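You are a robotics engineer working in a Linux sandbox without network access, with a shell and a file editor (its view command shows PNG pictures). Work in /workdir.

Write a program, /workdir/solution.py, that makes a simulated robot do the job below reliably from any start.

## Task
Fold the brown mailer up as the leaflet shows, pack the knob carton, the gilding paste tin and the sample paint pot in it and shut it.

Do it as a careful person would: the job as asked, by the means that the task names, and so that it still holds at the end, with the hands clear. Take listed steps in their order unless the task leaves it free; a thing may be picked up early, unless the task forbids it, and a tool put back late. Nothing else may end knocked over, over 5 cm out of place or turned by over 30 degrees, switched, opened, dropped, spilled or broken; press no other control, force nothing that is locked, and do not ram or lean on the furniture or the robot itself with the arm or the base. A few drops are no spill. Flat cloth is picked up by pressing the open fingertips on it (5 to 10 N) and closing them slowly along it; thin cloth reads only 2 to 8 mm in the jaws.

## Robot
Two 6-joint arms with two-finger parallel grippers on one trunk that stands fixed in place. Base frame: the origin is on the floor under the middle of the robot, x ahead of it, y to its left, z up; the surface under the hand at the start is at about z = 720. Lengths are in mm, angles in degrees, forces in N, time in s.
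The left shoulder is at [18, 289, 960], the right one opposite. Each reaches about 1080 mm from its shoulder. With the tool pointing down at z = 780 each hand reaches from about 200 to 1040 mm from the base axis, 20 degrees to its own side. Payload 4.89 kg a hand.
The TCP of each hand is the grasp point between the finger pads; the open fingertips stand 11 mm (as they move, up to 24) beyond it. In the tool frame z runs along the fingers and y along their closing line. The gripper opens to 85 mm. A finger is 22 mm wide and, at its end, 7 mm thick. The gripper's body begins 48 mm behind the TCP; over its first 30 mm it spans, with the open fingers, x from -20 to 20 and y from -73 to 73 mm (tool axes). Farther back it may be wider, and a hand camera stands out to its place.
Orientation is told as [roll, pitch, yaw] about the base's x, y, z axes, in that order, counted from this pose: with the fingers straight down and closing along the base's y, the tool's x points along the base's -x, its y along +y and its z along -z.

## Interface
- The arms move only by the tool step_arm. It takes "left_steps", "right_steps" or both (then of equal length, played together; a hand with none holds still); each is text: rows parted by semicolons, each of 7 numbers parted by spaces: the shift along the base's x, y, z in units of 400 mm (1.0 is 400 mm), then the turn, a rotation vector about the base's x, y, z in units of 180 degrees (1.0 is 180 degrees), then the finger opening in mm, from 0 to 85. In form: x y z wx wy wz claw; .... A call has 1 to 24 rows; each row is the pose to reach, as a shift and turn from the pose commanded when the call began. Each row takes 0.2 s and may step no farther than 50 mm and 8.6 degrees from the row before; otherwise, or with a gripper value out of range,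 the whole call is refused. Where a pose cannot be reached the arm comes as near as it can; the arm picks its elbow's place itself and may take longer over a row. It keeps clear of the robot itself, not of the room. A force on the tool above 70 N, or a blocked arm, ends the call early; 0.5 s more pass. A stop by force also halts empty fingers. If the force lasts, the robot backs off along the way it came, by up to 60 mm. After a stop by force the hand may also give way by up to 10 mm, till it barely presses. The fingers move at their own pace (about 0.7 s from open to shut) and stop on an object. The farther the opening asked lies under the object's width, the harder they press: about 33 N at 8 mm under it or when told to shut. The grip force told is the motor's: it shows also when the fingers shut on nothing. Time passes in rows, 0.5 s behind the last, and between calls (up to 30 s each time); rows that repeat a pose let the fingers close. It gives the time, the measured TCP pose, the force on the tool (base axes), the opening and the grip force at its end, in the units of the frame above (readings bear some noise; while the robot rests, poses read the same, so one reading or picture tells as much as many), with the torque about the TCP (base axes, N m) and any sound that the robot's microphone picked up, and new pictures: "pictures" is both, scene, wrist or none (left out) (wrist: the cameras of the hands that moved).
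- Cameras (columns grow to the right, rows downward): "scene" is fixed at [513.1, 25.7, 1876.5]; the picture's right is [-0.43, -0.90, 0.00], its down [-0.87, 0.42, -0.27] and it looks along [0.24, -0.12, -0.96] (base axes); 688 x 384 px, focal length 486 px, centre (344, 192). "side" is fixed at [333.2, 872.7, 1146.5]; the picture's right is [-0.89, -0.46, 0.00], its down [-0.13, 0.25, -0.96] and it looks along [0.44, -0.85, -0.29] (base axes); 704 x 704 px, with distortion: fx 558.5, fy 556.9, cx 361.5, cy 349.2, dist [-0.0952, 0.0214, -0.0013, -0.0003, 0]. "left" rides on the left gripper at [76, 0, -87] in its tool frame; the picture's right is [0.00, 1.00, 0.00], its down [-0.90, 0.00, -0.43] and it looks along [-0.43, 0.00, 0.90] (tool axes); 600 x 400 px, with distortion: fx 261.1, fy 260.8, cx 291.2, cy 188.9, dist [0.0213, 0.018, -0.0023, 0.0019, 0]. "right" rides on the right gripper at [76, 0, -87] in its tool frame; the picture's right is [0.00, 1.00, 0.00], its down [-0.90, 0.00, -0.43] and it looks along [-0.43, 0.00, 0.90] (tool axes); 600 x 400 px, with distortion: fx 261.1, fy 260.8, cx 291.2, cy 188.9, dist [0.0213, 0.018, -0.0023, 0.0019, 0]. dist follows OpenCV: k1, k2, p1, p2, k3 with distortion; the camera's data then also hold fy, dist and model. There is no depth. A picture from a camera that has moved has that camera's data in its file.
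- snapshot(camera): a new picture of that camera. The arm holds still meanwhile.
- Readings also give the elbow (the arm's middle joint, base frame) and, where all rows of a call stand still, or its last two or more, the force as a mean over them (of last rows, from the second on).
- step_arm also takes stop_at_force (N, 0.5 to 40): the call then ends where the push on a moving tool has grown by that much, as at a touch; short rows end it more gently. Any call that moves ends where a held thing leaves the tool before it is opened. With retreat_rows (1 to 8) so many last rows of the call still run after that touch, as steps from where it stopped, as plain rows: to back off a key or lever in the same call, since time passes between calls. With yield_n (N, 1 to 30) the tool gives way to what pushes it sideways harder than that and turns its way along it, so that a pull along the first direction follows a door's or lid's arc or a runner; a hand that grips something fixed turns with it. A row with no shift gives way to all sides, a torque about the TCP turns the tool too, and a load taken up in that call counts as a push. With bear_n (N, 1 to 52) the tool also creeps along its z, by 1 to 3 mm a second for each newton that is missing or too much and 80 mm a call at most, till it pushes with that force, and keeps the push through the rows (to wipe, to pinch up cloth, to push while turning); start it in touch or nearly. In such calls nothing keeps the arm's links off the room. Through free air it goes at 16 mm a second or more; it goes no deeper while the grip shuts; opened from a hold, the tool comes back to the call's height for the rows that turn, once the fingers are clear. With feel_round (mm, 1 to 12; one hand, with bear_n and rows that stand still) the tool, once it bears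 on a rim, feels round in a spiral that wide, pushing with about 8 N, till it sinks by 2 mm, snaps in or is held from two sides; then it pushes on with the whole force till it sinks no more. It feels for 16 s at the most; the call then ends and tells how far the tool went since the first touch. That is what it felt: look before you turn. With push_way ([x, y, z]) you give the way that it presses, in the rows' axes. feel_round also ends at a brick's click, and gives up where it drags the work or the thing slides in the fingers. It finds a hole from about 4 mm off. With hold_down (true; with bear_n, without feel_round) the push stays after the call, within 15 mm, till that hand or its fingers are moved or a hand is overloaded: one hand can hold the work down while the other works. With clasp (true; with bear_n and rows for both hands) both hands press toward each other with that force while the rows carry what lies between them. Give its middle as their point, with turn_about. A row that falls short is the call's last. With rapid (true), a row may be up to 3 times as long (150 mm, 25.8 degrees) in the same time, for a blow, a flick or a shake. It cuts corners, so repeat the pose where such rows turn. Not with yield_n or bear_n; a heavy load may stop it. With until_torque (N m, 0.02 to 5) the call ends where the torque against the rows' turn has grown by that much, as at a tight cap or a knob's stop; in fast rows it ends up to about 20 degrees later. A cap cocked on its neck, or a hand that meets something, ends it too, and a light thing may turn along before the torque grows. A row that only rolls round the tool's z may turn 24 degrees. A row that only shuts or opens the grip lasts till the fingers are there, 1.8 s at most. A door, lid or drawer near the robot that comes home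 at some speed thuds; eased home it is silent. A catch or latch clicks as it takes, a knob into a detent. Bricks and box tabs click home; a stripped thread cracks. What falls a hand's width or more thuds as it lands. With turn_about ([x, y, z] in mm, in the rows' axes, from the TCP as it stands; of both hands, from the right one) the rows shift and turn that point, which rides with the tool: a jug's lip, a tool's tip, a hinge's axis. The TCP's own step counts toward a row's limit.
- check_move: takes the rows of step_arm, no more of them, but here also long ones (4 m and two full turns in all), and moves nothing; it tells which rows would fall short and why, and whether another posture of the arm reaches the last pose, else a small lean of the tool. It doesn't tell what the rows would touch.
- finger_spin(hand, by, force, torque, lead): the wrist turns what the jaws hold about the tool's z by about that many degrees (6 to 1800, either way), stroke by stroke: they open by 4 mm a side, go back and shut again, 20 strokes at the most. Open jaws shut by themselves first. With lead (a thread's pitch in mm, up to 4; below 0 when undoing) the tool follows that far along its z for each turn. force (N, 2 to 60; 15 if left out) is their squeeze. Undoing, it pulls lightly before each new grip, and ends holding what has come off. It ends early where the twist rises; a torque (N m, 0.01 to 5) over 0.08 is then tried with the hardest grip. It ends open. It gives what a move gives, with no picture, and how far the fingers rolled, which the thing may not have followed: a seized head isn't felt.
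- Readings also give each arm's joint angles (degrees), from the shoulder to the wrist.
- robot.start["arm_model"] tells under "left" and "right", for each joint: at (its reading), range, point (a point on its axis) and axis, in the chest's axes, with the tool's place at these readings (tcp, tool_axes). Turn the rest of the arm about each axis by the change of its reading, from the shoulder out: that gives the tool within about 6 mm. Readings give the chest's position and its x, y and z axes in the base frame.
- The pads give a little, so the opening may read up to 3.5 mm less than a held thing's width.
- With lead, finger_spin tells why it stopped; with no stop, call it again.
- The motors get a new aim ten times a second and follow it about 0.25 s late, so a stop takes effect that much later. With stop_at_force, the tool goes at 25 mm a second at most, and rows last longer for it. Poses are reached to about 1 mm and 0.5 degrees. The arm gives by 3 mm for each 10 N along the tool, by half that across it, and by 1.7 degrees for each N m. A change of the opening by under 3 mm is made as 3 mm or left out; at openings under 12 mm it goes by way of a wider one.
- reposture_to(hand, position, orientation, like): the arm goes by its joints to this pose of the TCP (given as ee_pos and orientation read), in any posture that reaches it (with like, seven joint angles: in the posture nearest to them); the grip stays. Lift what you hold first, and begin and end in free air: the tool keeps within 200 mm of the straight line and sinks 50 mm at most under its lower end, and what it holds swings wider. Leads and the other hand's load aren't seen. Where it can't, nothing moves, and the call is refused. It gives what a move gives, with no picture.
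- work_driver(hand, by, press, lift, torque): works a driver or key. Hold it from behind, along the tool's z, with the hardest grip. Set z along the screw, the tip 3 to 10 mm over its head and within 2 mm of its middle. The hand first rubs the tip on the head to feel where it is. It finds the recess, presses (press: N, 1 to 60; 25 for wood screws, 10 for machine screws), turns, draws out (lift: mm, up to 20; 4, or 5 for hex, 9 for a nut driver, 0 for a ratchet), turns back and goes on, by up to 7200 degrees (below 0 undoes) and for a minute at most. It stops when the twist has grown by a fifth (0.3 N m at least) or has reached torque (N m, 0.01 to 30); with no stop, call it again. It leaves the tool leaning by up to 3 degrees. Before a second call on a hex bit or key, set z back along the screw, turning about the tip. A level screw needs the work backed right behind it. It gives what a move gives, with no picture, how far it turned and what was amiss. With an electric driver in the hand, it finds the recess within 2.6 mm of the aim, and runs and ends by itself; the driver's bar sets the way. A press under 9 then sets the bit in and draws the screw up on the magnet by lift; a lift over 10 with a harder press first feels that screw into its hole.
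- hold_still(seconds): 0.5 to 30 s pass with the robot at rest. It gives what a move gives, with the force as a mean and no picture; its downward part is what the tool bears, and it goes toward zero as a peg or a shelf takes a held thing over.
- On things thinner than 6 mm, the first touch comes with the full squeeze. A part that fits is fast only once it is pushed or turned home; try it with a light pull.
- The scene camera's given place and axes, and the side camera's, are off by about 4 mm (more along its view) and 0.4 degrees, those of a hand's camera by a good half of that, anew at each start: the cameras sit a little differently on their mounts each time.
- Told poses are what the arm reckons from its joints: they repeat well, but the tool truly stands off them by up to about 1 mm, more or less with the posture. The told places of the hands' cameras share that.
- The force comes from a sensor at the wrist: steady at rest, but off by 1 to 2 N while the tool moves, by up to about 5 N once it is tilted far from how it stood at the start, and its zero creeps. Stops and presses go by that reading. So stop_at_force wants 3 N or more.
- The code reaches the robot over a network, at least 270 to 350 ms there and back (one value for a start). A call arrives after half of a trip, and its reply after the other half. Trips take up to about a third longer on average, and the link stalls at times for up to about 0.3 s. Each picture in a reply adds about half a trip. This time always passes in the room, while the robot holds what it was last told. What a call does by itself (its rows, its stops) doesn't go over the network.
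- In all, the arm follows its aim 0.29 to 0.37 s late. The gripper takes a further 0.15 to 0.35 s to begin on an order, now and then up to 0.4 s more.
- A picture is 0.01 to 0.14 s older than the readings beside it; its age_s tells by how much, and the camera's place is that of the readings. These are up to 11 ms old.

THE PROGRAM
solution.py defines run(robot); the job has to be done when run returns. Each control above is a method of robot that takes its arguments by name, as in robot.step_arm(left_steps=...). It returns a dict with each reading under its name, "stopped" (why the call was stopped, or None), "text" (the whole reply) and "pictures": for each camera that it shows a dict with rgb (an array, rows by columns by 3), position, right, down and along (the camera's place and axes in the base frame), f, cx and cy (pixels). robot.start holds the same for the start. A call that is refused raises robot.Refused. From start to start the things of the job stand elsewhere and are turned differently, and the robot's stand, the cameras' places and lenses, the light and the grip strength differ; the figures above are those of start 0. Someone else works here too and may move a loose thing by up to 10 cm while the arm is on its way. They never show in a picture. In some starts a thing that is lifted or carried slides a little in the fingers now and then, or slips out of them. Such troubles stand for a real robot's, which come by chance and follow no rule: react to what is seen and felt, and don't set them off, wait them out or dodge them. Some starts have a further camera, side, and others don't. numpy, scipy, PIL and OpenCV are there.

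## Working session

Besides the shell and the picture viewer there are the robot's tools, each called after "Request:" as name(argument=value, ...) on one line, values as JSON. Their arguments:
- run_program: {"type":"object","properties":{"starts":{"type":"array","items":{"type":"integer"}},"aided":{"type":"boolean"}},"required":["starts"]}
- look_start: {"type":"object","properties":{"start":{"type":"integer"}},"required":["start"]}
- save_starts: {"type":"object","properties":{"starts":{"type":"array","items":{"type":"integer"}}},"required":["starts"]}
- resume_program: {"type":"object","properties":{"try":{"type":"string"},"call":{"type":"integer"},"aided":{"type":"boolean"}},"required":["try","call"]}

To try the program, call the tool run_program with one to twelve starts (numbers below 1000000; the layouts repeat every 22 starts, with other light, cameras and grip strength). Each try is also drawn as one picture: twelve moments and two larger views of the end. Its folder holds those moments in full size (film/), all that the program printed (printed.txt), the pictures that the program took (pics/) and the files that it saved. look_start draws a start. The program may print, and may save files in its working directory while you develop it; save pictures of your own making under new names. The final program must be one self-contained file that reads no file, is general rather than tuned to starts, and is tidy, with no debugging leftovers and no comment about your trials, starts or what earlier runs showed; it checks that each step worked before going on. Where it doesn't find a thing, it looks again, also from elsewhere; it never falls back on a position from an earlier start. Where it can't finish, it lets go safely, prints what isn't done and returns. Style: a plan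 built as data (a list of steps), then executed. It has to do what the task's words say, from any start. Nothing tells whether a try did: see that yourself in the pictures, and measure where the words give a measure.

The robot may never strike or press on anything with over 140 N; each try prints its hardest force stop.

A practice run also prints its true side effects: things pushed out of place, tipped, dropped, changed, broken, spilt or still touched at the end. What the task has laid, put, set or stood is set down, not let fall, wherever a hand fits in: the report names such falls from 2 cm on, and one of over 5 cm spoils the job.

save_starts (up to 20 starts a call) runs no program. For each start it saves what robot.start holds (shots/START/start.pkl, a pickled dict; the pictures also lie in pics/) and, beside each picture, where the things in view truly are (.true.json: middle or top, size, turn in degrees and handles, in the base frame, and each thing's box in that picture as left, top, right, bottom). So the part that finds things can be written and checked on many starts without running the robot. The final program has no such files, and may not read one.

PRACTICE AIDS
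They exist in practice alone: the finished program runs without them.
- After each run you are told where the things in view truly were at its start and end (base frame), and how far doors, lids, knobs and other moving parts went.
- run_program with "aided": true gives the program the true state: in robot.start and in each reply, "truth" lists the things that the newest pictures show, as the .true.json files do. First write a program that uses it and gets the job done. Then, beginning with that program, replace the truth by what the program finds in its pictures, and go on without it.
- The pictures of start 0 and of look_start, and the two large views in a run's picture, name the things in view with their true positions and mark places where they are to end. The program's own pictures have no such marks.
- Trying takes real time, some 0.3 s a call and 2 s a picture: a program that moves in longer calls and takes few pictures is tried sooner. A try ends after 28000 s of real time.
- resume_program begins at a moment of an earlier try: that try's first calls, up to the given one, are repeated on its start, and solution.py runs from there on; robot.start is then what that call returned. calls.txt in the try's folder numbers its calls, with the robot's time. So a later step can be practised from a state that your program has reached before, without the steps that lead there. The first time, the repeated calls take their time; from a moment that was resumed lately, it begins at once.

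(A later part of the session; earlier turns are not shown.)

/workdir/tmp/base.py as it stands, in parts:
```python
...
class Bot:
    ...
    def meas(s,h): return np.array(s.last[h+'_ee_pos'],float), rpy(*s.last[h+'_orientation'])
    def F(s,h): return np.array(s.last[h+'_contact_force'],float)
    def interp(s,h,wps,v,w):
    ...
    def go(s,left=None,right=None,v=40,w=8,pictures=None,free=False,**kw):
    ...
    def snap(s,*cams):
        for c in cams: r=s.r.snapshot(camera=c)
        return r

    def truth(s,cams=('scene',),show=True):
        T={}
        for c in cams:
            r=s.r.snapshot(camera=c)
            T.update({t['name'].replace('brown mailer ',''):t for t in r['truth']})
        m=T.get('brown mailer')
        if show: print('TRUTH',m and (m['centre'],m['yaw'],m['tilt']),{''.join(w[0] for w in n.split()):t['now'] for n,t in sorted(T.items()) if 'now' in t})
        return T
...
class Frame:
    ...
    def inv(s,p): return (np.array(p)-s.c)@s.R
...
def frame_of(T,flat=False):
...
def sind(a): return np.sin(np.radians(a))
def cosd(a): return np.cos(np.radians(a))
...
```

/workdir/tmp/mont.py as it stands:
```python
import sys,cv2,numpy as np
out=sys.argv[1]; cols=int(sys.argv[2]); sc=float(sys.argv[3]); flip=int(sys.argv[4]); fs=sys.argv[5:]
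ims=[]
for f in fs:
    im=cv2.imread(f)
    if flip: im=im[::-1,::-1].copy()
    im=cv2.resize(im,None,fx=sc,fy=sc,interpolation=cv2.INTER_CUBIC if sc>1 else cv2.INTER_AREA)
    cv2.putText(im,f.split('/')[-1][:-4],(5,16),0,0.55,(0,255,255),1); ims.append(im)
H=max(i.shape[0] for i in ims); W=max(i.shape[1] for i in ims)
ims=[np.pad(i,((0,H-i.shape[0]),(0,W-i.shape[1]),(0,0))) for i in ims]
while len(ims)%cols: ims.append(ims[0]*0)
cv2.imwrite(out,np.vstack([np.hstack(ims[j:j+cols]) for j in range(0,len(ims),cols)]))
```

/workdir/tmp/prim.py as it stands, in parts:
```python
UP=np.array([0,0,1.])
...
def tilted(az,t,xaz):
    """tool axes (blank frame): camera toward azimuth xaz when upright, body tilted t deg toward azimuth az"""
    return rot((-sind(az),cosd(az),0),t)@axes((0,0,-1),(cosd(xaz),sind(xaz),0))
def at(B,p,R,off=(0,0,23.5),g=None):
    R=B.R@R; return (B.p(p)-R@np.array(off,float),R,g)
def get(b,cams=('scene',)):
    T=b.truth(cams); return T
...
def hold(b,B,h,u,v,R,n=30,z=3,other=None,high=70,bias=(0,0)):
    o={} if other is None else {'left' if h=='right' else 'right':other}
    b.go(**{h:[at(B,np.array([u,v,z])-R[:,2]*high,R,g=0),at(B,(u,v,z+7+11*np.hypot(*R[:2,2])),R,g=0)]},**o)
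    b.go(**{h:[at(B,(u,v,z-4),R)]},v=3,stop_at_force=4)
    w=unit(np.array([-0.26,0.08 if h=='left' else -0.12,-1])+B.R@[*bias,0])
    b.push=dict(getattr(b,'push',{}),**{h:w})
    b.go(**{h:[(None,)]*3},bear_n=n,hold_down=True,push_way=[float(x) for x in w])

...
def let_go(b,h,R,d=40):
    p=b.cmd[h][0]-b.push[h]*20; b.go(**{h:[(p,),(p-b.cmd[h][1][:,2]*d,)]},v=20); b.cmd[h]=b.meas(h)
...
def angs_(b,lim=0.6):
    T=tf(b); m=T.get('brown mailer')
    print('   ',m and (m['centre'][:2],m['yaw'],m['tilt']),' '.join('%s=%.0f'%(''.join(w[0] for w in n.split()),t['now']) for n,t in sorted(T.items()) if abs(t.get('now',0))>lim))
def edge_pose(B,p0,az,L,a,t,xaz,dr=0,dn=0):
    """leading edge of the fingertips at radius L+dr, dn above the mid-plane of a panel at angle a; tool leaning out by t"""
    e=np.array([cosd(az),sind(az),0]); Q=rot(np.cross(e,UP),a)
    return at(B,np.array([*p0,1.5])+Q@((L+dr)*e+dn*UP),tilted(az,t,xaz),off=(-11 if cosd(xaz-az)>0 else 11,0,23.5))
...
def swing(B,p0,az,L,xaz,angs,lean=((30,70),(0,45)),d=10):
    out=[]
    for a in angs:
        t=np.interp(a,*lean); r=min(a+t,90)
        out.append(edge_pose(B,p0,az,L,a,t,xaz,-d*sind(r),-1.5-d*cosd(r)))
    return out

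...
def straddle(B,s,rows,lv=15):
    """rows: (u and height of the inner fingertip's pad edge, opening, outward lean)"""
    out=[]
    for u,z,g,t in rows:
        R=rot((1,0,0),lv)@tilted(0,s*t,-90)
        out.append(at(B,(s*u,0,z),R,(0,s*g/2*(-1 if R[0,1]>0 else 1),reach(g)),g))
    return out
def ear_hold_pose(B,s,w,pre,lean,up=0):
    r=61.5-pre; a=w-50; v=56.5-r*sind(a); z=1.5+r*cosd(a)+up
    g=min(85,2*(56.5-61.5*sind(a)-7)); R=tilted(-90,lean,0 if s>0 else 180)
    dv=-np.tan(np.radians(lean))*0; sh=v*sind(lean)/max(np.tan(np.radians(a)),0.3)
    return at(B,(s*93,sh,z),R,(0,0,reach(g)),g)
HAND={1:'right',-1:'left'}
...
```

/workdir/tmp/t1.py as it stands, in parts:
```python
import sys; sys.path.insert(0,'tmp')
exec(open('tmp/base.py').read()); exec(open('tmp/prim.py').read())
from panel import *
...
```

View /workdir/runs/030_start0/film.png

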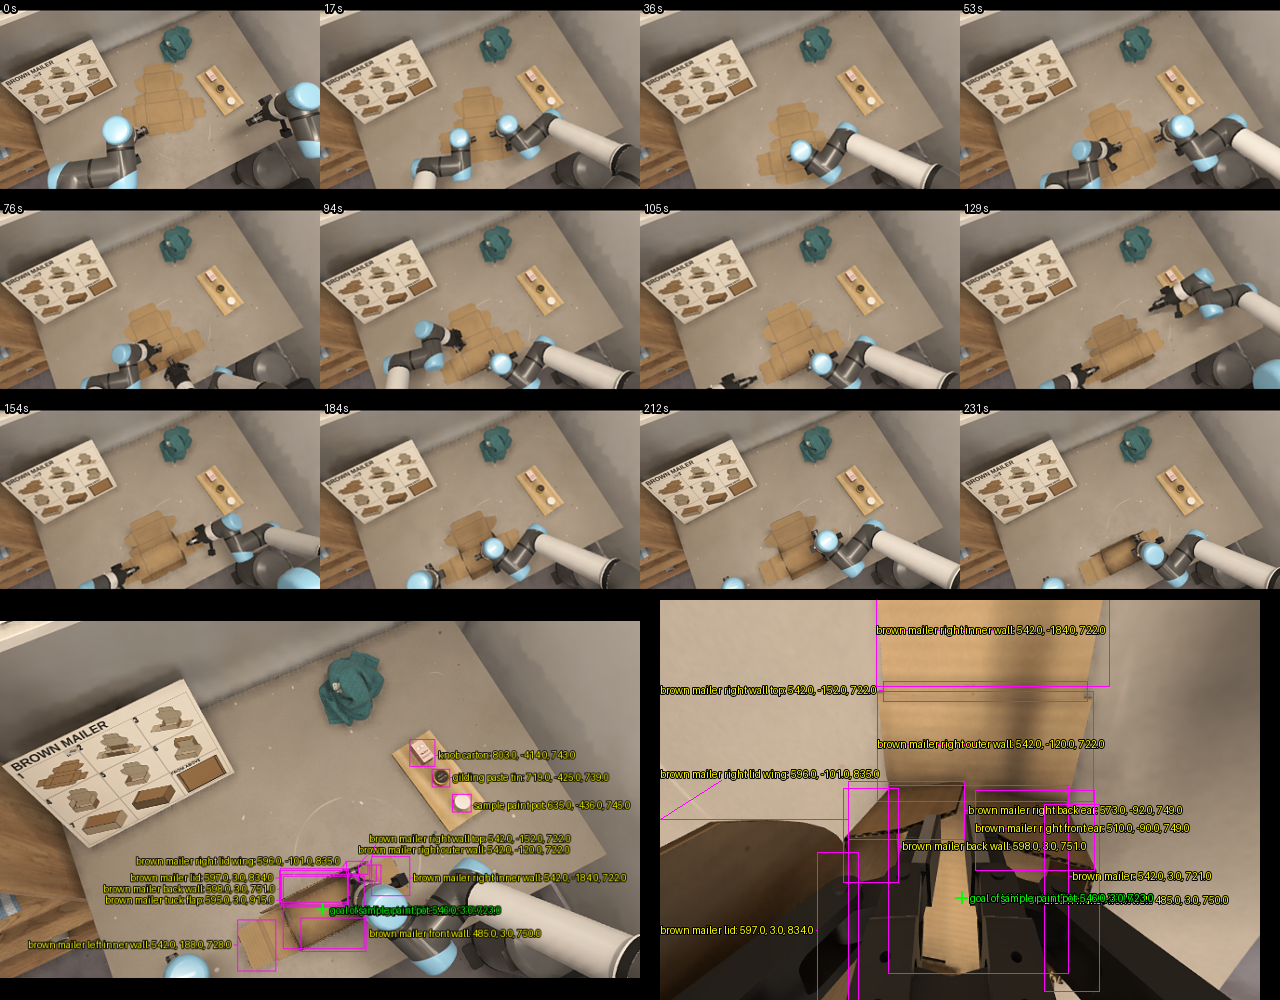

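```bash
cd /workdir; tail -22 runs/030_start0/calls.txt; ls runs/030_start0/pics; cat runs/030_start0/log.txt; tail -22 runs/029_start0/log.txt
```

```text
76 185.4 s step_arm
77 187.1 s step_arm
78 188.9 s step_arm
79 190.8 s step_arm
80 192.9 s step_arm
81 197.9 s step_arm
82 199.4 s step_arm
83 201.8 s step_arm
84 204.5 s step_arm
85 206.8 s step_arm
86 207.2 s snapshot
87 211.2 s step_arm
88 211.8 s snapshot
89 212.3 s snapshot
90 214.5 s step_arm
91 217.3 s step_arm
92 225.1 s step_arm
93 226.9 s step_arm
94 228.7 s step_arm
95 229.0 s snapshot
96 229.7 s snapshot
97 230.3 s snapshot
114_scene.json
114_scene.png
116_right.json
116_right.png
117_scene.json
117_scene.png
124_right.json
124_right.png
125_scene.json
125_scene.png
126_side.json
126_side.png
t211.2/533 r [543.1, -89.7, 800.6] [0.1, 0.0, 90.6] err [ 0.1 -0.  -0.2] F [-1.2, 0.6, -0.1] w 85.2 0.0  
t214.5/539 r [543.8, -89.5, 789.7] [0.0, 0.0, 90.5] err [0.8 0.2 2.9] F [-1.7, -0.1, 6.3] w 87.2 2.5  
t217.3/545 r [543.4, -89.8, 792.5] [-0.4, 0.1, 90.5] err [ 0.4 -0.1  1.3] F [-0.8, -1.3, 5.0] w 66.5 0.6  
t225.1/563 r [545.2, -89.3, 793.3] [-3.7, 0.0, 90.6] err [-0.1  0.4  1.9] F [-0.5, -0.1, 4.9] w 40.0 0.1  
t226.9/568 r [544.8, -89.7, 791.1] [-8.9, 0.2, 90.6] err [ 0.2 -0.   2.5] F [-1.8, -1.1, 4.8] w 25.2 0.0  
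t228.7/572 r [543.3, -89.7, 788.1] [-10.5, -0.1, 90.5] err [ 0.6 -0.   2.7] F [-0.8, -1.4, 7.6] w 15.6 0.1  
t155.3/289 r [537.8, -149.5, 743.4] [35.6, -0.7, -0.3] err [-0.3 -0.4 -1.3] F [0.6, 6.7, 24.5] w 0.0 25.3  
t157.6/295 l [542.9, 210.8, 828.4] [-39.9, 0.0, -0.3] err [-3.   1.2 -9.6] F [0.2, -1.6, -1.7] w 0.0 23.7  
t159.8/301 l [634.6, 143.4, 752.7] [-44.9, 0.3, -0.5] err [-0.4 -1.   0.1] F [-0.4, -1.5, -1.2] w 0.0 23.5  
t163.9/313 l [572.5, 56.6, 757.3] [0.0, -15.1, -0.6] err [0.1 0.4 0.6] F [-1.5, 0.5, 0.0] w 0.0 24.3  
t166.1/319 l [529.4, 66.5, 833.7] [0.0, -12.4, -0.6] err [-0.2  1.   0.7] F [-0.2, 0.3, -0.7] w 0.0 23.6  
t167.8/323 l [480.4, 128.5, 842.9] [0.0, 0.0, -0.2] err [ 0.5 -0.3 -0.6] F [0.2, -0.2, -0.2] w 0.0 24.0  
t169.9/328 l [441.7, 134.9, 755.6] [-15.1, -9.8, 1.0] err [ 0.8 -0.2 -0.7] F [-0.7, 0.0, -0.2] w 0.0 23.5  
t174.0/341 l [503.6, 56.4, 757.2] [0.1, 8.1, -0.4] err [-0.1 -0.2 -0.1] F [1.8, -0.1, -0.2] w 0.0 23.5  
t176.1/347 l [534.4, 64.8, 833.6] [-0.2, 0.0, -0.4] err [-0.1 -0.6  0.1] F [0.1, -0.1, -0.2] w 0.0 23.7  
t179.6/356 l [540.3, 222.2, 863.5] [0.0, -0.2, -90.4] err [-0.2 -0.2  0. ] F [-0.2, -0.6, 0.0] w 0.0 23.6  
t182.0/360 r [538.7, -206.3, 833.6] [34.9, -0.2, -0.4] err [ -2.8  -0.9 -10.3] F [-1.4, 1.3, -2.3] w 0.0 25.9  
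t185.2/365 r [542.7, -17.9, 753.9] [5.0, 0.2, 0.8] err [ 0.5  0.8 -0.5] F [-0.5, 0.6, -0.2] w 0.0 25.5  
t187.0/368 r [542.6, -17.9, 746.9] [5.0, 0.2, 0.8] err [0.4 0.8 4.5] F [-1.0, 0.0, 1.3] w 0.0 25.5 stopped in row 4 (right hand): the force on the tool changed 
t188.7/372 r [542.2, -18.1, 746.2] [5.1, -0.4, 0.8] err [-0.4 -0.2 -0.7] F [-0.3, -7.3, 35.7] w 0.0 22.8  
t190.6/376 l [538.8, 236.6, 750.7] [0.0, -2.1, -89.5] err [-0.7 -0.   0.1] F [0.0, 0.3, 0.6] w 0.0 24.1  
t192.5/381 l [538.5, 236.5, 744.0] [0.0, -2.1, -89.5] err [-1.  -0.1  4.4] F [0.3, -0.3, 0.7] w 0.0 23.4 stopped in row 4 (left hand): the force on the tool changed  
t194.6/388 l [539.6, 228.7, 744.0] [-0.1, -1.2, -89.4] err [-0.   4.1 -0.1] F [-1.0, 15.0, 0.0] w 0.0 23.3  
t199.6/402 l [540.4, 208.3, 788.6] [-0.1, -1.8, -89.5] err [0.6 2.3 2.6] F [-3.4, 8.6, 7.6] w 0.0 22.6  
t201.2/407 l [539.9, 217.5, 801.7] [0.0, -2.2, -89.4] err [ 0.2 -0.4 -0. ] F [-0.1, 0.0, 0.2] w 0.0 23.4  
t206.9/424 l [541.3, 108.6, 823.8] [0.2, -40.0, -89.6] err [ 0.4 -0.2  0.1] F [0.1, -0.6, 0.3] w 0.0 23.3  
t210.5/434 l [540.4, 240.7, 871.3] [0.1, -20.1, -89.3] err [ 0.9 -0.7 -0.8] F [0.1, -0.8, -0.5] w 0.0 23.7  
t212.8/439 r [541.8, -27.0, 847.1] [5.1, 0.2, 0.8] err [ -4.9   0.6 -18. ] F [-1.1, 0.8, -0.8] w 0.0 25.3  
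```

```bash
cd /workdir; python - <<'E'
s=open('tmp/prim.py').read()
s=s.replace("""        out.append(edge_pose(B,p0,az,L,a,t,xaz,-d*sind(r),-1.5-d*cosd(r)))
""","""        p,R,g=edge_pose(B,p0,az,L,a,t,xaz,-d*sind(r),-1.5-d*cosd(r))
        low=min((p+R@[x,0,23.5])[2] for x in(-11,11))
        out.append((p+[0,0,max(0,B.c[2]+3-low)],R,g))
""")
s+='''
def ear_hold(b,B,s,n=20,pre=7):
    h=HAND[s]; p=ear_hold_pose(B,s,55,pre,0)
    b.go(**{h:[(p[0]+[0,0,70],p[1],85),(p[0]+[0,0,14],)]},free=True); F0=b.F(h)
    b.go(**{h:[ear_hold_pose(B,s,w,pre,np.interp(w,[72,88],[0,10])) for w in (55,55,58,62,66,70,74,78,82,86,90,92,92) for _ in range(2)]},v=4); print('ears',np.round((b.F(h)-F0)@B.R,1),b.last[h+'_gripper_width'],end=''); angs_(b)
    b.push=dict(getattr(b,'push',{}),**{h:-UP})
    if n: b.go(**{h:[(None,)]*3},bear_n=n,hold_down=True); print('bear',np.round((b.F(h)-F0)@B.R,1),end=''); angs_(b)
'''
open('tmp/prim.py','w').write(s)
E
cat > tmp/p7.py <<'E'
def run(robot):
    b=Bot(robot)
    B=Frame((542,3.3),-89.4)
    hold(b,B,'right',20,0,tilted(0,5,-90),n=25,bias=(-0.15,0),high=100)
    s=-1; h='left'; az=180
    p0=(s*93.3,0); k=dict(lean=((10,50),(0,40)),d=20)
    b.go(**{h:[edge_pose(B,p0,az,120,0,0,az,12,60),edge_pose(B,p0,az,120,0,0,az,12,3)]},free=True)
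    b.go(**{h:swing(B,p0,az,108,az,[3,8,15,25],**k)+swing(B,p0,az,112,az,[40,55,70,85,98,98],**k)},v=14); print(b.F(h),end=''); angs_(b)
    b.go(**{h:swing(B,p0,az,112,az,[80,65,50],**k)+[at(B,(s*230,0,130),tilted(az,20,az))]},v=25,free=True); angs_(b)
    let_go(b,'right',None,100)
    ear_hold(b,B,1)
    P=straddle(B,-1,[(170,130,50,15),(170,72,50,15),(130,74,50,15),(100,76,50,15),(85,76,50,15),(70,76,50,15),(50,66,50,15),(48,55,50,8),(52,42,46,0),(62,30,36,0),(78,26,20,0),(90,26,0,0)])
    b.go(left=P[:2],free=True); F0=b.F('left'); angs_(b)
    for p in P[2:]:
        b.go(left=[p,p],v=8); print(np.round((b.F('left')-F0)@B.R,1),b.last['left_gripper_width'],b.last.get('sound'),end=''); angs_(b)
        if b.last['stopped']: break
    b.snap('left','right','scene','side')
E
cat tmp/base.py tmp/prim.py tmp/p7.py > solution.py
```

```text
(no output)
```

Request:
resume_program(try="029_start0", call=86, aided=true)

```text
start 0: the program ran to its end; ended at 266 s after 26 calls; force stops 0; side effects: none; picture: runs/031_start0/film.png
truly, at the start (base frame, mm): brown mailer middle [739.0, -103.0, 721.0], turned -107.0 degrees; knob carton middle [803.0, -414.0, 743.0], turned 97.0 degrees; brown mailer inside top [743.0, -104.0, 723.0], turned -107.0 degrees; gilding paste tin middle [719.0, -425.0, 739.0], turned 97.0 degrees; sample paint pot middle [635.0, -436.0, 745.0], turned 97.0 degrees; brown mailer left front ear middle [693.0, 32.0, 721.0], turned to -0.0 degrees (shut 90.0, open 0.0); brown mailer left wall top middle [785.0, 45.0, 721.0], turned to 0.0 degrees (shut 90.0, open 0.0); brown mailer left inner wall middle [795.0, 75.0, 721.0], turned to 0.0 degrees (shut 90.0, open 0.0); brown mailer left outer wall middle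 [776.0, 14.0, 721.0], turned to -0.0 degrees (shut 90.0, open 0.0); brown mailer front wall middle [658.0, -78.0, 721.0], turned to 0.0 degrees (shut 90.0, open 0.0); brown mailer right inner wall middle [683.0, -281.0, 721.0], turned to 0.0 degrees (shut 90.0, open 0.0); brown mailer left back ear middle [854.0, -19.0, 721.0], turned to 0.0 degrees (shut 90.0, open 0.0); order board middle [719.0, -425.0, 724.0], turned 97.0 degrees; brown mailer right wall top middle [692.0, -251.0, 721.0], turned to 0.0 degrees (shut 90.0, open 0.0); brown mailer right front ear middle [624.0, -187.0, 721.0], turned to -0.0 degrees (shut 90.0, open 0.0); brown mailer right outer wall middle [702.0, -220.0, 721.0], turned to -0.0 degrees (shut 90.0, open 0.0)
truly, at the end (base frame, mm): brown mailer middle [580.0, -156.0, 722.0], turned -80.0 degrees; knob carton middle [803.0, -414.0, 743.0], turned 97.0 degrees; brown mailer inside top [584.0, -155.0, 723.0], turned -80.0 degrees; gilding paste tin middle [719.0, -425.0, 739.0], turned 97.0 degrees; sample paint pot middle [635.0, -436.0, 745.0], turned 97.0 degrees; brown mailer left front ear middle [523.0, -71.0, 756.0], turned to 82.8 degrees (shut 90.0, open 0.0); brown mailer left outer wall middle [560.0, -38.0, 735.0], turned to 28.5 degrees (shut 90.0, open 0.0); brown mailer left back ear middle [615.0, -56.0, 758.0], turned to 83.4 degrees (shut 90.0, open 0.0); brown mailer left wall top middle [555.0, -10.0, 751.0], turned to -1.6 degrees (shut 90.0, open 0.0); brown mailer left inner wall middle [551.0, 15.0, 770.0], turned to 11.7 degrees (shut 90.0, open 0.0); brown mailer front wall middle [515.0, -167.0, 749.0], turned to 71.0 degrees (shut 90.0, open 0.0); brown mailer back wall middle [652.0, -143.0, 746.0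], turned to 56.0 degrees (shut 90.0, open 0.0); brown mailer left lid wing middle [681.0, -34.0, 816.0], turned to 0.3 degrees (shut 90.0, open 0.0); brown mailer right front ear middle [554.0, -254.0, 756.0], turned to 82.6 degrees (shut 90.0, open 0.0); brown mailer lid middle [698.0, -136.0, 815.0], turned to 0.5 degrees (shut 90.0, open 0.0); brown mailer right back ear middle [647.0, -241.0, 758.0], turned to 76.8 degrees (shut 90.0, open 0.0)
truly, parts that move: brown mailer left front ear turns from 90 (shut) to 0 (open) degrees: -0 at the start, -0 to 86.9 on the way, 82.8 at the end; brown mailer left wall top turns from 90 (shut) to 0 (open) degrees: 0 at the start, -1.6 to 7 on the way, -1.6 at the end; brown mailer left inner wall turns from 90 (shut) to 0 (open) degrees: 0 at the start, 0 to 26.2 on the way, 11.7 at the end; brown mailer left outer wall turns from 90 (shut) to 0 (open) degrees: -0 at the start, -0 to 83.1 on the way, 28.5 at the end; brown mailer front wall turns from 90 (shut) to 0 (open) degrees: 0 at the start, 0 to 92 on the way, 71 at the end; brown mailer right inner wall turns from 90 (shut) to 0 (open) degrees: 0 at the start, 0 to 0 on the way, 0 at the end; brown mailer left back ear turns from 90 (shut) to 0 (open) degrees: 0 at the start, 0 to 85.3 on the way, 83.4 at the end; brown mailer right wall top turns from 90 (shut) to 0 (open) degrees: 0 at the start, 0 to 0.5 on the way, 0.5 at the end
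[-0.6 -0.2 -0.4]    ([542.0, -4.0], -90.0, 0) bw=56 fw=64 lbe=85 lfe=87 liw=26 low=83 lwt=7 rbe=79 rfe=83
    ([542.0, -4.0], -90.0, 0) bw=56 fw=64 lbe=84 lfe=87 liw=17 low=41 l=1 rbe=79 rfe=83
ears [1.  1.2 2.8] 16.8    ([540.0, -3.0], -91.0, 0) bw=56 fw=92 liw=17 lwt=1 l=1 rbe=77 rfe=84 rlw=1
bear [ 0.4  0.1 -0.1]    ([540.0, -3.0], -91.0, 0) bw=56 fw=71 liw=17 lwt=1 l=1 rbe=77 rfe=83 rlw=1
    ([540.0, -21.0], -91.0, 0) bw=56 fw=71 liw=16 low=27 rbe=77 rfe=83 rlw=1
[-0.9  0.1 -0.4] 50.3 None    ([548.0, -59.0], -88.0, 0) bw=56 fw=71 lbe=84 lfe=87 liw=15 low=28 rbe=77 rfe=83
[-0.9  0.2 -0.9] 50.3 None    ([555.0, -87.0], -86.0, 0) bw=56 fw=71 lbe=84 lfe=87 liw=15 low=30 rbe=77 rfe=83
[-0.8 -0.4 -0.6] 50.3 None    ([559.0, -101.0], -85.0, 0) bw=56 fw=71 lbe=84 lfe=87 liw=15 low=30 rbe=77 rfe=83
[-0.8  0.3 -0.1] 50.3 None    ([564.0, -115.0], -84.0, 0) bw=56 fw=71 lbe=84 lfe=87 liw=15 low=30 rbe=77 rfe=83
[-0.5 -0.4  0.3] 50.3 None    ([574.0, -141.0], -81.0, 0) bw=56 fw=71 lbe=83 lfe=87 liw=15 low=24 rbe=77 rfe=83
[-0.9 -0.4  0.3] 50.3 None    ([578.0, -151.0], -80.0, 0) bw=56 fw=71 lbe=83 lfe=87 liw=13 low=19 lwt=-1 rbe=77 rfe=83
[-0.6  0.3  0.5] 46.4 None    ([581.0, -156.0], -80.0, 0) bw=56 fw=71 lbe=83 lfe=83 liw=12 low=16 lwt=-1 rbe=77 rfe=83
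[ 0.1 -0.3  0.2] 36.4 None    ([580.0, -156.0], -80.0, 0) bw=56 fw=71 lbe=83 lfe=83 liw=12 low=28 lwt=-2 rbe=77 rfe=83
[ 0.2 -0.6  0.1] 20.4 None    ([580.0, -156.0], -80.0, 0) bw=56 fw=71 lbe=83 lfe=83 liw=12 low=28 lwt=-2 rbe=77 rfe=83
[-0.2 -0.2  0.4] 0.0 None    ([580.0, -156.0], -80.0, 0) bw=56 fw=71 lbe=83 lfe=83 liw=12 low=28 lwt=-2 rbe=77 rfe=83
```

```bash
cd /workdir; sed -i 's/return at(B,(s\*93,sh,z)/return at(B,(s*95,sh,z)/' tmp/prim.py
cat > tmp/p7.py <<'E'
def run(robot):
    b=Bot(robot)
    B=Frame((542,3.3),-89.4)
    hold(b,B,'right',20,0,tilted(0,5,-90),n=40,bias=(-0.15,0),high=100)
    s=-1; h='left'; az=180
    p0=(s*93.3,0); k=dict(lean=((0,50),(18,40)),d=20)
    b.go(**{h:[edge_pose(B,p0,az,120,0,18,az,12,60),edge_pose(B,p0,az,120,0,18,az,12,8)]},free=True)
    b.go(**{h:swing(B,p0,az,120,az,[3,12,18,25],**k)+swing(B,p0,az,112,az,[40,55,70,85,98,98],**k)},v=14); print(b.F(h),end=''); angs_(b)
    b.go(**{h:swing(B,p0,az,112,az,[80,65,50],**k)+[at(B,(s*230,0,130),tilted(az,20,az))]},v=25,free=True); angs_(b)
    let_go(b,'right',None,100)
    B=frame_of(b.truth(show=False)); angs_(b)
    ear_hold(b,B,1)
    if b.F('right')[2]<10: return
    P=straddle(B,-1,[(190,130,50,15),(170,72,50,15),(130,74,50,15),(100,76,50,15),(85,76,50,15),(70,76,50,15),(50,66,50,15),(48,55,50,8),(52,42,46,0),(62,30,36,0),(78,26,20,0),(90,26,0,0)])
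    b.go(left=P[:2],free=True); F0=b.F('left'); angs_(b)
    for p in P[2:]:
        b.go(left=[p,p],v=8); print(np.round((b.F('left')-F0)@B.R,1),b.last['left_gripper_width'],b.last.get('sound'),end=''); angs_(b)
        if b.last['stopped']: break
    b.snap('left','right','scene','side')
E
cat tmp/base.py tmp/prim.py tmp/p7.py > solution.py
```

```text
(no output)
```

Request:
resume_program(try="029_start0", call=86, aided=true)

```text
start 0: the program ran to its end; ended at 272 s after 27 calls; force stops 0; side effects: order box right back ear is still touched; order box left side is still touched; order box left inner is still touched; picture: runs/032_start0/film.png
truly, at the start (base frame, mm): brown mailer middle [739.0, -103.0, 721.0], turned -107.0 degrees; knob carton middle [803.0, -414.0, 743.0], turned 97.0 degrees; brown mailer inside top [743.0, -104.0, 723.0], turned -107.0 degrees; gilding paste tin middle [719.0, -425.0, 739.0], turned 97.0 degrees; sample paint pot middle [635.0, -436.0, 745.0], turned 97.0 degrees; brown mailer left front ear middle [693.0, 32.0, 721.0], turned to -0.0 degrees (shut 90.0, open 0.0); brown mailer left wall top middle [785.0, 45.0, 721.0], turned to 0.0 degrees (shut 90.0, open 0.0); brown mailer left inner wall middle [795.0, 75.0, 721.0], turned to 0.0 degrees (shut 90.0, open 0.0); brown mailer left outer wall middle [776.0, 14.0, 721.0], turned to -0.0 degrees (shut 90.0, open 0.0); brown mailer front wall middle [658.0, -78.0, 721.0], turned to 0.0 degrees (shut 90.0, open 0.0); brown mailer right inner wall middle [683.0, -281.0, 721.0], turned to 0.0 degrees (shut 90.0, open 0.0); brown mailer left back ear middle [854.0, -19.0, 721.0], turned to 0.0 degrees (shut 90.0, open 0.0); order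 board middle [719.0, -425.0, 724.0], turned 97.0 degrees; brown mailer right wall top middle [692.0, -251.0, 721.0], turned to 0.0 degrees (shut 90.0, open 0.0); brown mailer right front ear middle [624.0, -187.0, 721.0], turned to -0.0 degrees (shut 90.0, open 0.0); brown mailer right outer wall middle [702.0, -220.0, 721.0], turned to -0.0 degrees (shut 90.0, open 0.0)
truly, at the end (base frame, mm): brown mailer middle [542.0, 4.0, 721.0], turned -90.0 degrees; knob carton middle [803.0, -414.0, 743.0], turned 97.0 degrees; brown mailer inside top [546.0, 4.0, 723.0], turned -90.0 degrees; gilding paste tin middle [719.0, -425.0, 739.0], turned 97.0 degrees; sample paint pot middle [635.0, -436.0, 745.0], turned 97.0 degrees; brown mailer left wall top middle [543.0, 93.0, 781.0], turned to 55.3 degrees (shut 90.0, open 0.0); brown mailer left inner wall middle [543.0, 91.0, 755.0], turned to 123.8 degrees (shut 90.0, open 0.0); brown mailer left outer wall middle [543.0, 97.0, 751.0], turned to 90.6 degrees (shut 90.0, open 0.0); brown mailer left front ear middle [512.0, 94.0, 749.0], turned to 90.0 degrees (shut 90.0, open 0.0); brown mailer right back ear middle [573.0, -91.0, 748.0], turned to 78.4 degrees (shut 90.0, open 0.0); brown mailer right front ear middle [511.0, -89.0, 749.0], turned to 82.6 degrees (shut 90.0, open 0.0); brown mailer right outer wall middle [542.0, -119.0, 722.0], turned to 0.1 degrees (shut 90.0, open 0.0); brown mailer right lid wing middle [597.0, -100.0, 835.0], turned to -0.4 degrees (shut 90.0, open 0.0); brown mailer right wall top middle [542.0, -151.0, 722.0], turned to 0.5 degrees (shut 90.0, open 0.0); brown mailer left lid wing middle [599.0, 107.0, 835.0], turned to -2.6 degrees (shut 90.0, open 0.0); brown mailer front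 wall middle [486.0, 4.0, 750.0], turned to 91.1 degrees (shut 90.0, open 0.0)
truly, parts that move: brown mailer left front ear turns from 90 (shut) to 0 (open) degrees: -0 at the start, -0 to 90.3 on the way, 90 at the end; brown mailer left wall top turns from 90 (shut) to 0 (open) degrees: 0 at the start, -0.7 to 55.3 on the way, 55.3 at the end; brown mailer left inner wall turns from 90 (shut) to 0 (open) degrees: 0 at the start, 0 to 137.8 on the way, 123.8 at the end; brown mailer left outer wall turns from 90 (shut) to 0 (open) degrees: -0 at the start, -0 to 90.6 on the way, 90.6 at the end; brown mailer front wall turns from 90 (shut) to 0 (open) degrees: 0 at the start, 0 to 92.4 on the way, 91.1 at the end; brown mailer right inner wall turns from 90 (shut) to 0 (open) degrees: 0 at the start, 0 to 0 on the way, 0 at the end; brown mailer left back ear turns from 90 (shut) to 0 (open) degrees: 0 at the start, 0 to 90.3 on the way, 90.1 at the end; brown mailer right wall top turns from 90 (shut) to 0 (open) degrees: 0 at the start, 0 to 0.5 on the way, 0.5 at the end
[-1.1  0.1 -0.4]    ([542.0, 3.0], -90.0, 0) bw=56 fw=64 lbe=88 lfe=88 liw=26 low=87 lwt=7 rbe=79 rfe=83
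    ([542.0, 3.0], -90.0, 0) bw=56 fw=64 lbe=84 lfe=87 liw=17 low=43 l=1 rbe=79 rfe=83
frame [541.7   2.8] -89.9
    ([542.0, 3.0], -90.0, 0) bw=56 fw=64 lbe=84 lfe=87 liw=17 lwt=1 l=1 rbe=79 rfe=83 rlw=1
ears [ 0.6 -0.8  4.8] 15.1    ([542.0, 3.0], -90.0, 0) bw=90 fw=90 liw=17 lwt=1 l=1 rbe=78 rfe=83 rlw=1
bear [ 2.  -0.5 15.2]    ([542.0, 3.0], -90.0, 0) bw=92 fw=92 liw=17 lwt=1 l=-3 rbe=78 rfe=83
    ([542.0, 3.0], -90.0, 0) bw=92 liw=49 low=18 lwt=13 rbe=79 rfe=83
[ 0.8 -0.8 -0.5] 50.0 None    ([542.0, 3.0], -90.0, 0) lbe=88 lfe=88 liw=76 low=40 lwt=9 rbe=79 rfe=83
[ 1.7  1.  -1.6] 50.0 None    ([542.0, 3.0], -90.0, 0) lbe=88 lfe=88 liw=83 low=60 lwt=10 rbe=79 rfe=83
[ 1.3  0.6 -1.5] 50.3 None    ([542.0, 3.0], -90.0, 0) lbe=89 lfe=89 liw=81 llw=-1 low=72 lwt=10 rbe=79 rfe=83
[ 1.3 -0.2 -2.3] 50.0 None    ([542.0, 3.0], -90.0, 0) lbe=89 lfe=89 liw=81 llw=-2 low=80 lwt=9 rbe=79 rfe=83
[-1.7 -0.8 -1. ] 50.8 None    ([542.0, 3.0], -90.0, 0) lbe=89 lfe=89 liw=91 llw=-3 low=85 lwt=9 rbe=79 rfe=83
[0.4 0.6 0.2] 50.3 None    ([542.0, 3.0], -90.0, 0) lbe=89 lfe=89 liw=100 llw=-3 low=87 lwt=9 rbe=79 rfe=84
[ 2.2  0.4 -1.8] 45.6 None    ([542.0, 3.0], -90.0, 0) lbe=89 lfe=89 liw=116 llw=-2 low=88 lwt=10 rbe=79 rfe=83
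[ 2.6 -0.9 -1.1] 35.5 None    ([542.0, 3.0], -90.0, 0) lbe=90 lfe=90 liw=134 llw=-3 low=90 lwt=9 rbe=79 rfe=83
[12.   1.3 -1.6] 22.8 None    ([542.0, 3.0], -90.0, 0) lbe=90 lfe=90 liw=138 llw=-3 low=90 lwt=18 rbe=79 rfe=83
[ 4.5  0.6 -1.2] 15.1 None    ([542.0, 4.0], -90.0, 0) lbe=90 lfe=90 liw=131 llw=-3 low=91 lwt=38 rbe=78 rfe=83
```

```bash
cd /workdir; ls runs/032_start0/pics; tail -5 runs/032_start0/calls.txt; cd runs/032_start0/pics; python ../../../tmp/mont.py /workdir/tmp/m.png 2 1 0 $(ls *.png | tail -4); tail -14 ../log.txt
```

```text
115_scene.json
115_scene.png
124_scene.json
124_scene.png
143_left.json
143_left.png
144_right.json
144_right.png
145_scene.json
145_scene.png
146_side.json
146_side.png
109 269.4 s step_arm
110 269.9 s snapshot
111 270.4 s snapshot
112 271.1 s snapshot
113 271.6 s snapshot
t241.6/72 r [542.4, -92.2, 789.7] [-10.2, 0.0, 90.0] err [ 0.2 -0.   3.2] F [-0.6, -0.6, 4.8] w 18.4 0.2  
t244.3/78 r [542.1, -92.6, 787.7] [-10.4, 0.1, 90.0] err [ 0.5 -0.4  2.3] F [-0.4, -0.8, 5.4] w 15.1 0.0  
t246.0/82 r [544.6, -92.2, 785.4] [-10.8, 0.0, 89.9] err [ 3. -0.  0.] F [-0.1, -2.2, 15.8] w 16.0 0.0  
t249.8/92 l [538.8, 203.1, 805.0] [-15.2, -14.9, 0.2] err [0.9 0.8 0.2] F [-0.5, 2.2, 2.8] w 50.0 0.0  
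t252.3/99 l [537.5, 161.6, 806.4] [-15.2, -14.8, 0.1] err [-0.5 -0.7 -0.4] F [-1.3, 1.4, 2.3] w 50.0 0.5  
t254.4/104 l [537.5, 131.9, 808.4] [-15.1, -14.9, 0.1] err [-0.5 -0.4 -0.4] F [0.5, 0.5, 1.2] w 50.0 0.1  
t256.1/109 l [537.9, 116.8, 809.0] [-15.1, -14.9, 0.1] err [-0.2 -0.5  0.2] F [0.1, 0.9, 1.3] w 50.3 0.0  
t257.7/114 l [537.3, 101.9, 808.5] [-15.1, -14.9, 0.1] err [-0.8 -0.4 -0.3] F [-0.7, 0.9, 0.5] w 50.0 0.2  
t259.6/119 l [537.8, 82.5, 798.4] [-14.8, -15.0, 0.2] err [-0.3  0.2 -0.4] F [-1.3, 3.9, 1.8] w 50.8 1.6  
t261.5/124 l [537.1, 78.2, 791.9] [-8.0, -15.0, 0.0] err [-0.1 -0.2  0.7] F [0.1, 1.8, 3.0] w 50.3 1.1  
t263.9/130 l [535.9, 77.1, 782.0] [-0.2, -15.1, 0.1] err [-0.2 -0.7 -0.5] F [-0.1, 0.0, 1.0] w 45.6 1.0  
t265.6/135 l [534.7, 82.3, 771.2] [0.1, -15.3, 0.0] err [-1.1 -0.5 -0.5] F [-1.4, -0.4, 1.7] w 35.5 1.1  
t267.3/140 l [535.7, 86.9, 769.2] [-0.4, -15.1, 0.2] err [ 0.2 -3.9  0.4] F [0.8, -9.8, 1.2] w 22.8 8.3  
t269.4/147 l [535.7, 90.7, 768.8] [0.0, -15.2, 0.4] err [ 0.2 -2.1  0.1] F [0.1, -2.3, 1.6] w 15.1 23.4  
```

View /workdir/tmp/m.png

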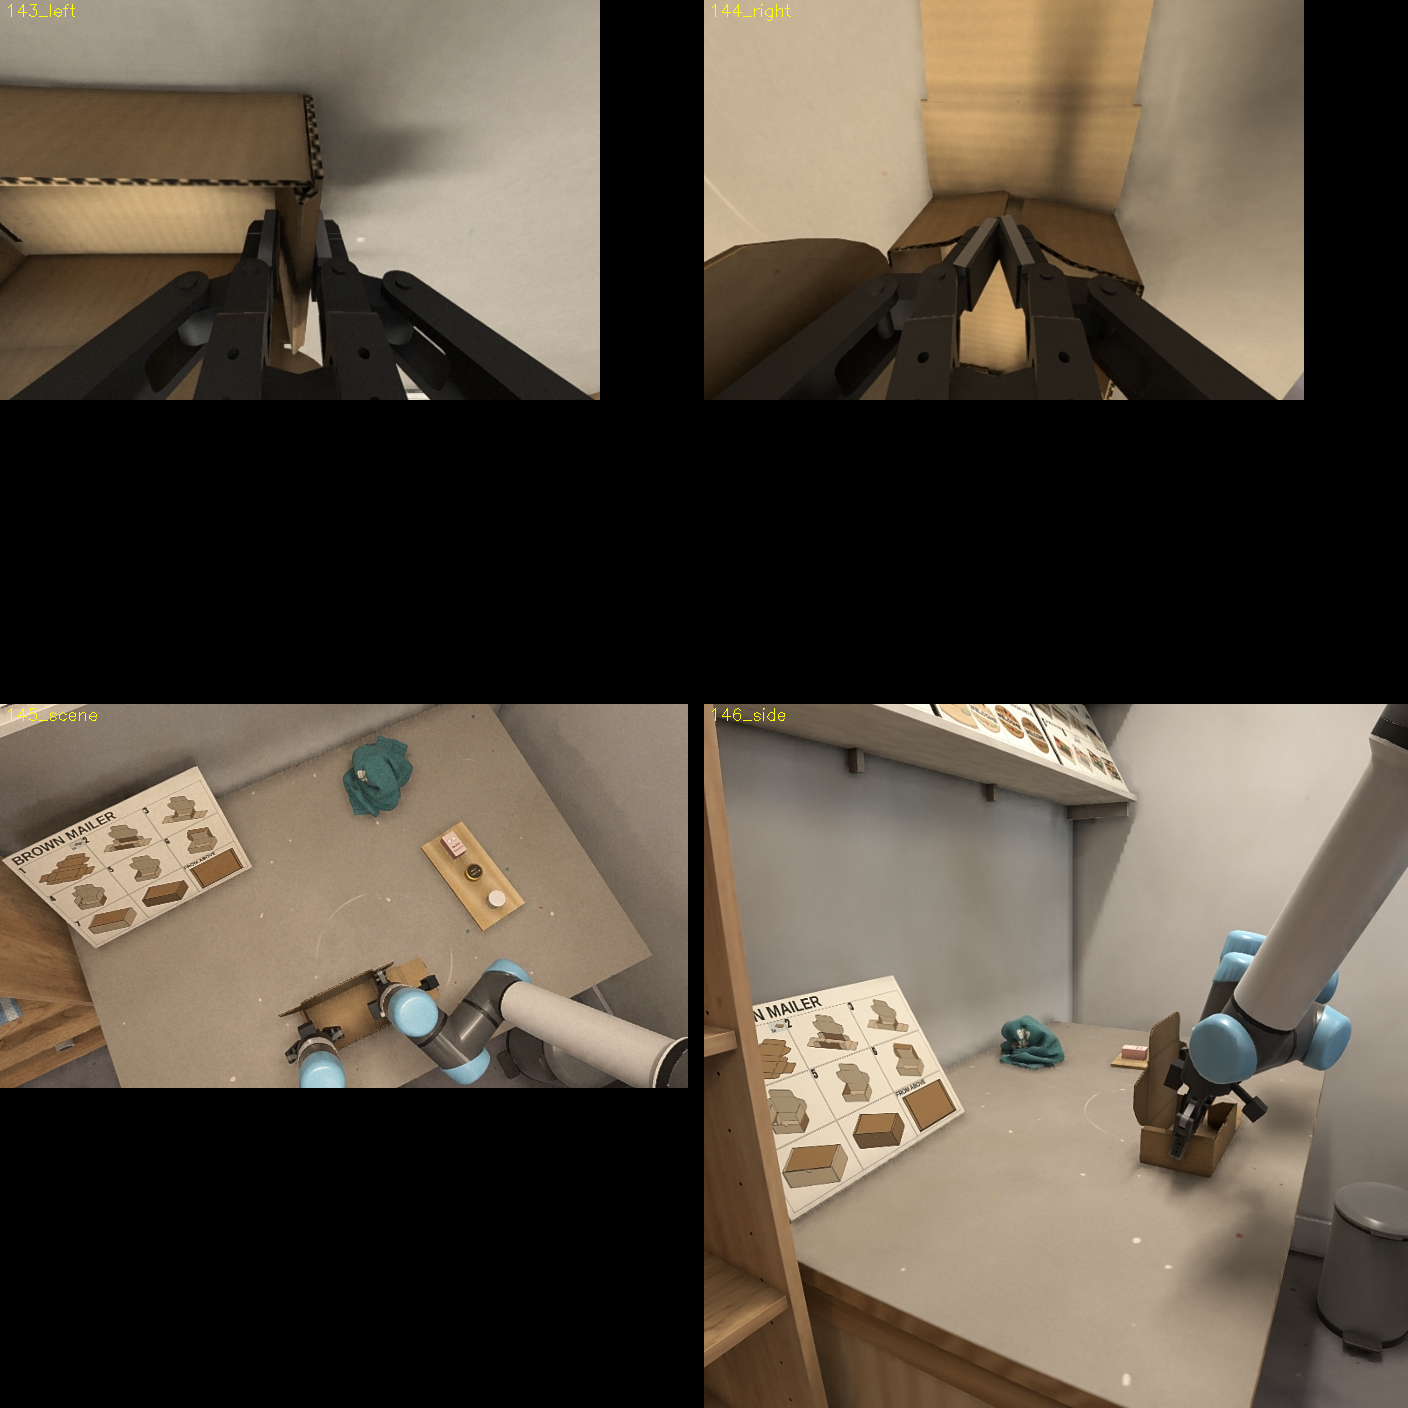

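```bash
cd /workdir; cat > tmp/p7.py <<'E'
def run(robot):
    b=Bot(robot)
    B=Frame((542,3.3),-89.9)
    b.grip={'left':0,'right':15}; b.cmd['left']=straddle(B,-1,[(90,26,0,0)])[0][:2]
    b.hold(2); angs_(b)
    p=b.meas('left'); b.cmd['left']=p
    for dz in (2,4,6,9,12,15):
        b.go(left=[(p[0]-[0,0,dz],None,0)]*2,v=8); print(dz,b.F('left'),b.last['left_gripper_width'],b.last.get('sound'),end=''); angs_(b)
        if b.last['stopped']: break
    b.snap('left')
    b.go(left=[(None,None,30)]*3); angs_(b)
    b.snap('left','scene')
E
cat tmp/base.py tmp/prim.py tmp/p7.py > solution.py
```

```text
(no output)
```

Request:
resume_program(try="032_start0", call=109, aided=true)

```text
start 0: the program ran to its end; ended at 286 s after 11 calls; force stops 0; side effects: order box right back ear is still touched; order box left inner is still touched; order box right front ear is still touched; picture: runs/033_start0/film.png
truly, at the start (base frame, mm): brown mailer middle [739.0, -103.0, 721.0], turned -107.0 degrees; knob carton middle [803.0, -414.0, 743.0], turned 97.0 degrees; brown mailer inside top [743.0, -104.0, 723.0], turned -107.0 degrees; gilding paste tin middle [719.0, -425.0, 739.0], turned 97.0 degrees; sample paint pot middle [635.0, -436.0, 745.0], turned 97.0 degrees; brown mailer left front ear middle [693.0, 32.0, 721.0], turned to -0.0 degrees (shut 90.0, open 0.0); brown mailer left wall top middle [785.0, 45.0, 721.0], turned to 0.0 degrees (shut 90.0, open 0.0); brown mailer left inner wall middle [795.0, 75.0, 721.0], turned to 0.0 degrees (shut 90.0, open 0.0); brown mailer left outer wall middle [776.0, 14.0, 721.0], turned to -0.0 degrees (shut 90.0, open 0.0); brown mailer front wall middle [658.0, -78.0, 721.0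], turned to 0.0 degrees (shut 90.0, open 0.0); brown mailer right inner wall middle [683.0, -281.0, 721.0], turned to 0.0 degrees (shut 90.0, open 0.0); brown mailer left back ear middle [854.0, -19.0, 721.0], turned to 0.0 degrees (shut 90.0, open 0.0); order board middle [719.0, -425.0, 724.0], turned 97.0 degrees; brown mailer right wall top middle [692.0, -251.0, 721.0], turned to 0.0 degrees (shut 90.0, open 0.0); brown mailer right front ear middle [624.0, -187.0, 721.0], turned to -0.0 degrees (shut 90.0, open 0.0); brown mailer right outer wall middle [702.0, -220.0, 721.0], turned to -0.0 degrees (shut 90.0, open 0.0)
truly, at the end (base frame, mm): brown mailer middle [542.0, 4.0, 722.0], turned -90.0 degrees; knob carton middle [803.0, -414.0, 743.0], turned 97.0 degrees; brown mailer inside top [546.0, 4.0, 723.0], turned -90.0 degrees; gilding paste tin middle [719.0, -425.0, 739.0], turned 97.0 degrees; sample paint pot middle [635.0, -436.0, 745.0], turned 97.0 degrees; brown mailer left wall top middle [543.0, 94.0, 782.0], turned to 51.3 degrees (shut 90.0, open 0.0); brown mailer left inner wall middle [543.0, 83.0, 756.0], turned to 111.8 degrees (shut 90.0, open 0.0); brown mailer left outer wall middle [543.0, 97.0, 751.0], turned to 90.0 degrees (shut 90.0, open 0.0); brown mailer left front ear middle [511.0, 94.0, 749.0], turned to 89.6 degrees (shut 90.0, open 0.0); brown mailer left back ear middle [574.0, 94.0, 749.0], turned to 89.6 degrees (shut 90.0, open 0.0); brown mailer right back ear middle [573.0, -91.0, 748.0], turned to 78.4 degrees (shut 90.0, open 0.0); brown mailer right front ear middle [510.0, -89.0, 749.0], turned to 82.5 degrees (shut 90.0, open 0.0); brown mailer right outer wall middle [542.0, -119.0, 722.0], turned to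 0.1 degrees (shut 90.0, open 0.0); brown mailer right lid wing middle [597.0, -100.0, 835.0], turned to -0.4 degrees (shut 90.0, open 0.0); brown mailer right wall top middle [542.0, -151.0, 722.0], turned to 0.5 degrees (shut 90.0, open 0.0); brown mailer left lid wing middle [599.0, 107.0, 835.0], turned to -2.3 degrees (shut 90.0, open 0.0)
truly, parts that move: brown mailer left front ear turns from 90 (shut) to 0 (open) degrees: -0 at the start, -0 to 90.3 on the way, 89.6 at the end; brown mailer left wall top turns from 90 (shut) to 0 (open) degrees: 0 at the start, -0.7 to 60.3 on the way, 51.3 at the end; brown mailer left inner wall turns from 90 (shut) to 0 (open) degrees: 0 at the start, 0 to 137.8 on the way, 111.8 at the end; brown mailer left outer wall turns from 90 (shut) to 0 (open) degrees: -0 at the start, -0 to 90.6 on the way, 90 at the end; brown mailer front wall turns from 90 (shut) to 0 (open) degrees: 0 at the start, 0 to 92.4 on the way, 92.4 at the end; brown mailer right inner wall turns from 90 (shut) to 0 (open) degrees: 0 at the start, 0 to 0 on the way, 0 at the end; brown mailer left back ear turns from 90 (shut) to 0 (open) degrees: 0 at the start, 0 to 90.3 on the way, 89.6 at the end; brown mailer right wall top turns from 90 (shut) to 0 (open) degrees: 0 at the start, 0 to 0.5 on the way, 0.5 at the end
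    ([542.0, 4.0], -90.0, 0) lbe=90 lfe=90 liw=123 llw=-2 low=90 lwt=56 rbe=78 rfe=83
2 [-1.7  4.8  7.8] 9.2 None    ([542.0, 4.0], -90.0, 0) lbe=90 lfe=90 liw=122 llw=-2 low=90 lwt=58 rbe=78 rfe=83
4 [-2.3  5.3 12.7] 9.2 None    ([542.0, 4.0], -90.0, 0) lbe=90 lfe=90 liw=121 llw=-2 low=90 lwt=58 rbe=78 rfe=83
6 [-3.8  6.2 16.9] 9.2 None    ([542.0, 4.0], -90.0, 0) lbe=90 lfe=90 liw=121 llw=-2 low=90 lwt=59 rbe=78 rfe=83
9 [-4.6  7.  23.8] 9.2 None    ([542.0, 4.0], -90.0, 0) lbe=90 lfe=90 liw=120 llw=-2 low=90 lwt=59 rbe=78 rfe=83
12 [-6.   8.  31.3] 9.2 None    ([542.0, 4.0], -90.0, 0) lbe=90 lfe=90 liw=120 llw=-2 low=90 lwt=60 rbe=78 rfe=83
15 [-5.1  7.5 37.3] 9.2 None    ([542.0, 4.0], -90.0, 0) lbe=90 lfe=90 liw=119 llw=-2 low=90 lwt=60 rbe=78 rfe=83
    ([542.0, 4.0], -90.0, 0) lbe=90 lfe=90 liw=112 llw=-2 low=90 lwt=52 rbe=78 rfe=82
```

```bash
cd /workdir; cat > tmp/p7.py <<'E'
def run(robot):
    b=Bot(robot)
    B=Frame((542,3.3),-89.4)
    hold(b,B,'right',20,0,tilted(0,5,-90),n=40,bias=(-0.15,0),high=100)
    s=-1; h='left'; az=180
    p0=(s*93.3,0); k=dict(lean=((0,50),(18,40)),d=20)
    b.go(**{h:[edge_pose(B,p0,az,120,0,18,az,12,60),edge_pose(B,p0,az,120,0,18,az,12,8)]},free=True)
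    b.go(**{h:swing(B,p0,az,120,az,[3,12,18,25],**k)+swing(B,p0,az,112,az,[40,55,70,85,98,98],**k)},v=14); print(b.F(h),end=''); angs_(b)
    b.go(**{h:swing(B,p0,az,112,az,[80,65,50],**k)+[at(B,(s*230,0,130),tilted(az,20,az))]},v=25,free=True); angs_(b)
    let_go(b,'right',None,100)
    B=frame_of(b.truth(show=False)); angs_(b)
    ear_hold(b,B,1,n=25)
    if b.F('right')[2]<10: return
    P=straddle(B,-1,[(200,130,0,30),(190,55,0,30),(150,55,0,30),(125,63,0,25),(106,70,0,15),(97,75,0,8),(89,73,0,3),(86,68,0,0),(83,62,0,0),(80,57,0,0),(77,53,0,0),(72,60,0,0),(60,62,0,0),(50,60,40,5),(48,52,50,5),(52,42,46,0),(62,30,36,0),(70,24,28,0),(78,22,20,0),(90,22,0,0),(90,22,0,0)])
    b.go(left=P[:2],free=True); F0=b.F('left'); angs_(b)
    for p in P[2:]:
        b.go(left=[p,p],v=8); print(np.round(B.inv(b.meas('left')[0])),np.round((b.F('left')-F0)@B.R,1),b.last['left_gripper_width'],b.last.get('sound'),end=''); angs_(b)
        if b.last['stopped']: break
    b.snap('left')
    b.go(left=[(None,None,30)]*3); angs_(b)
    b.snap('left','scene')
E
cat tmp/base.py tmp/prim.py tmp/p7.py > solution.py
```

```text
(no output)
```

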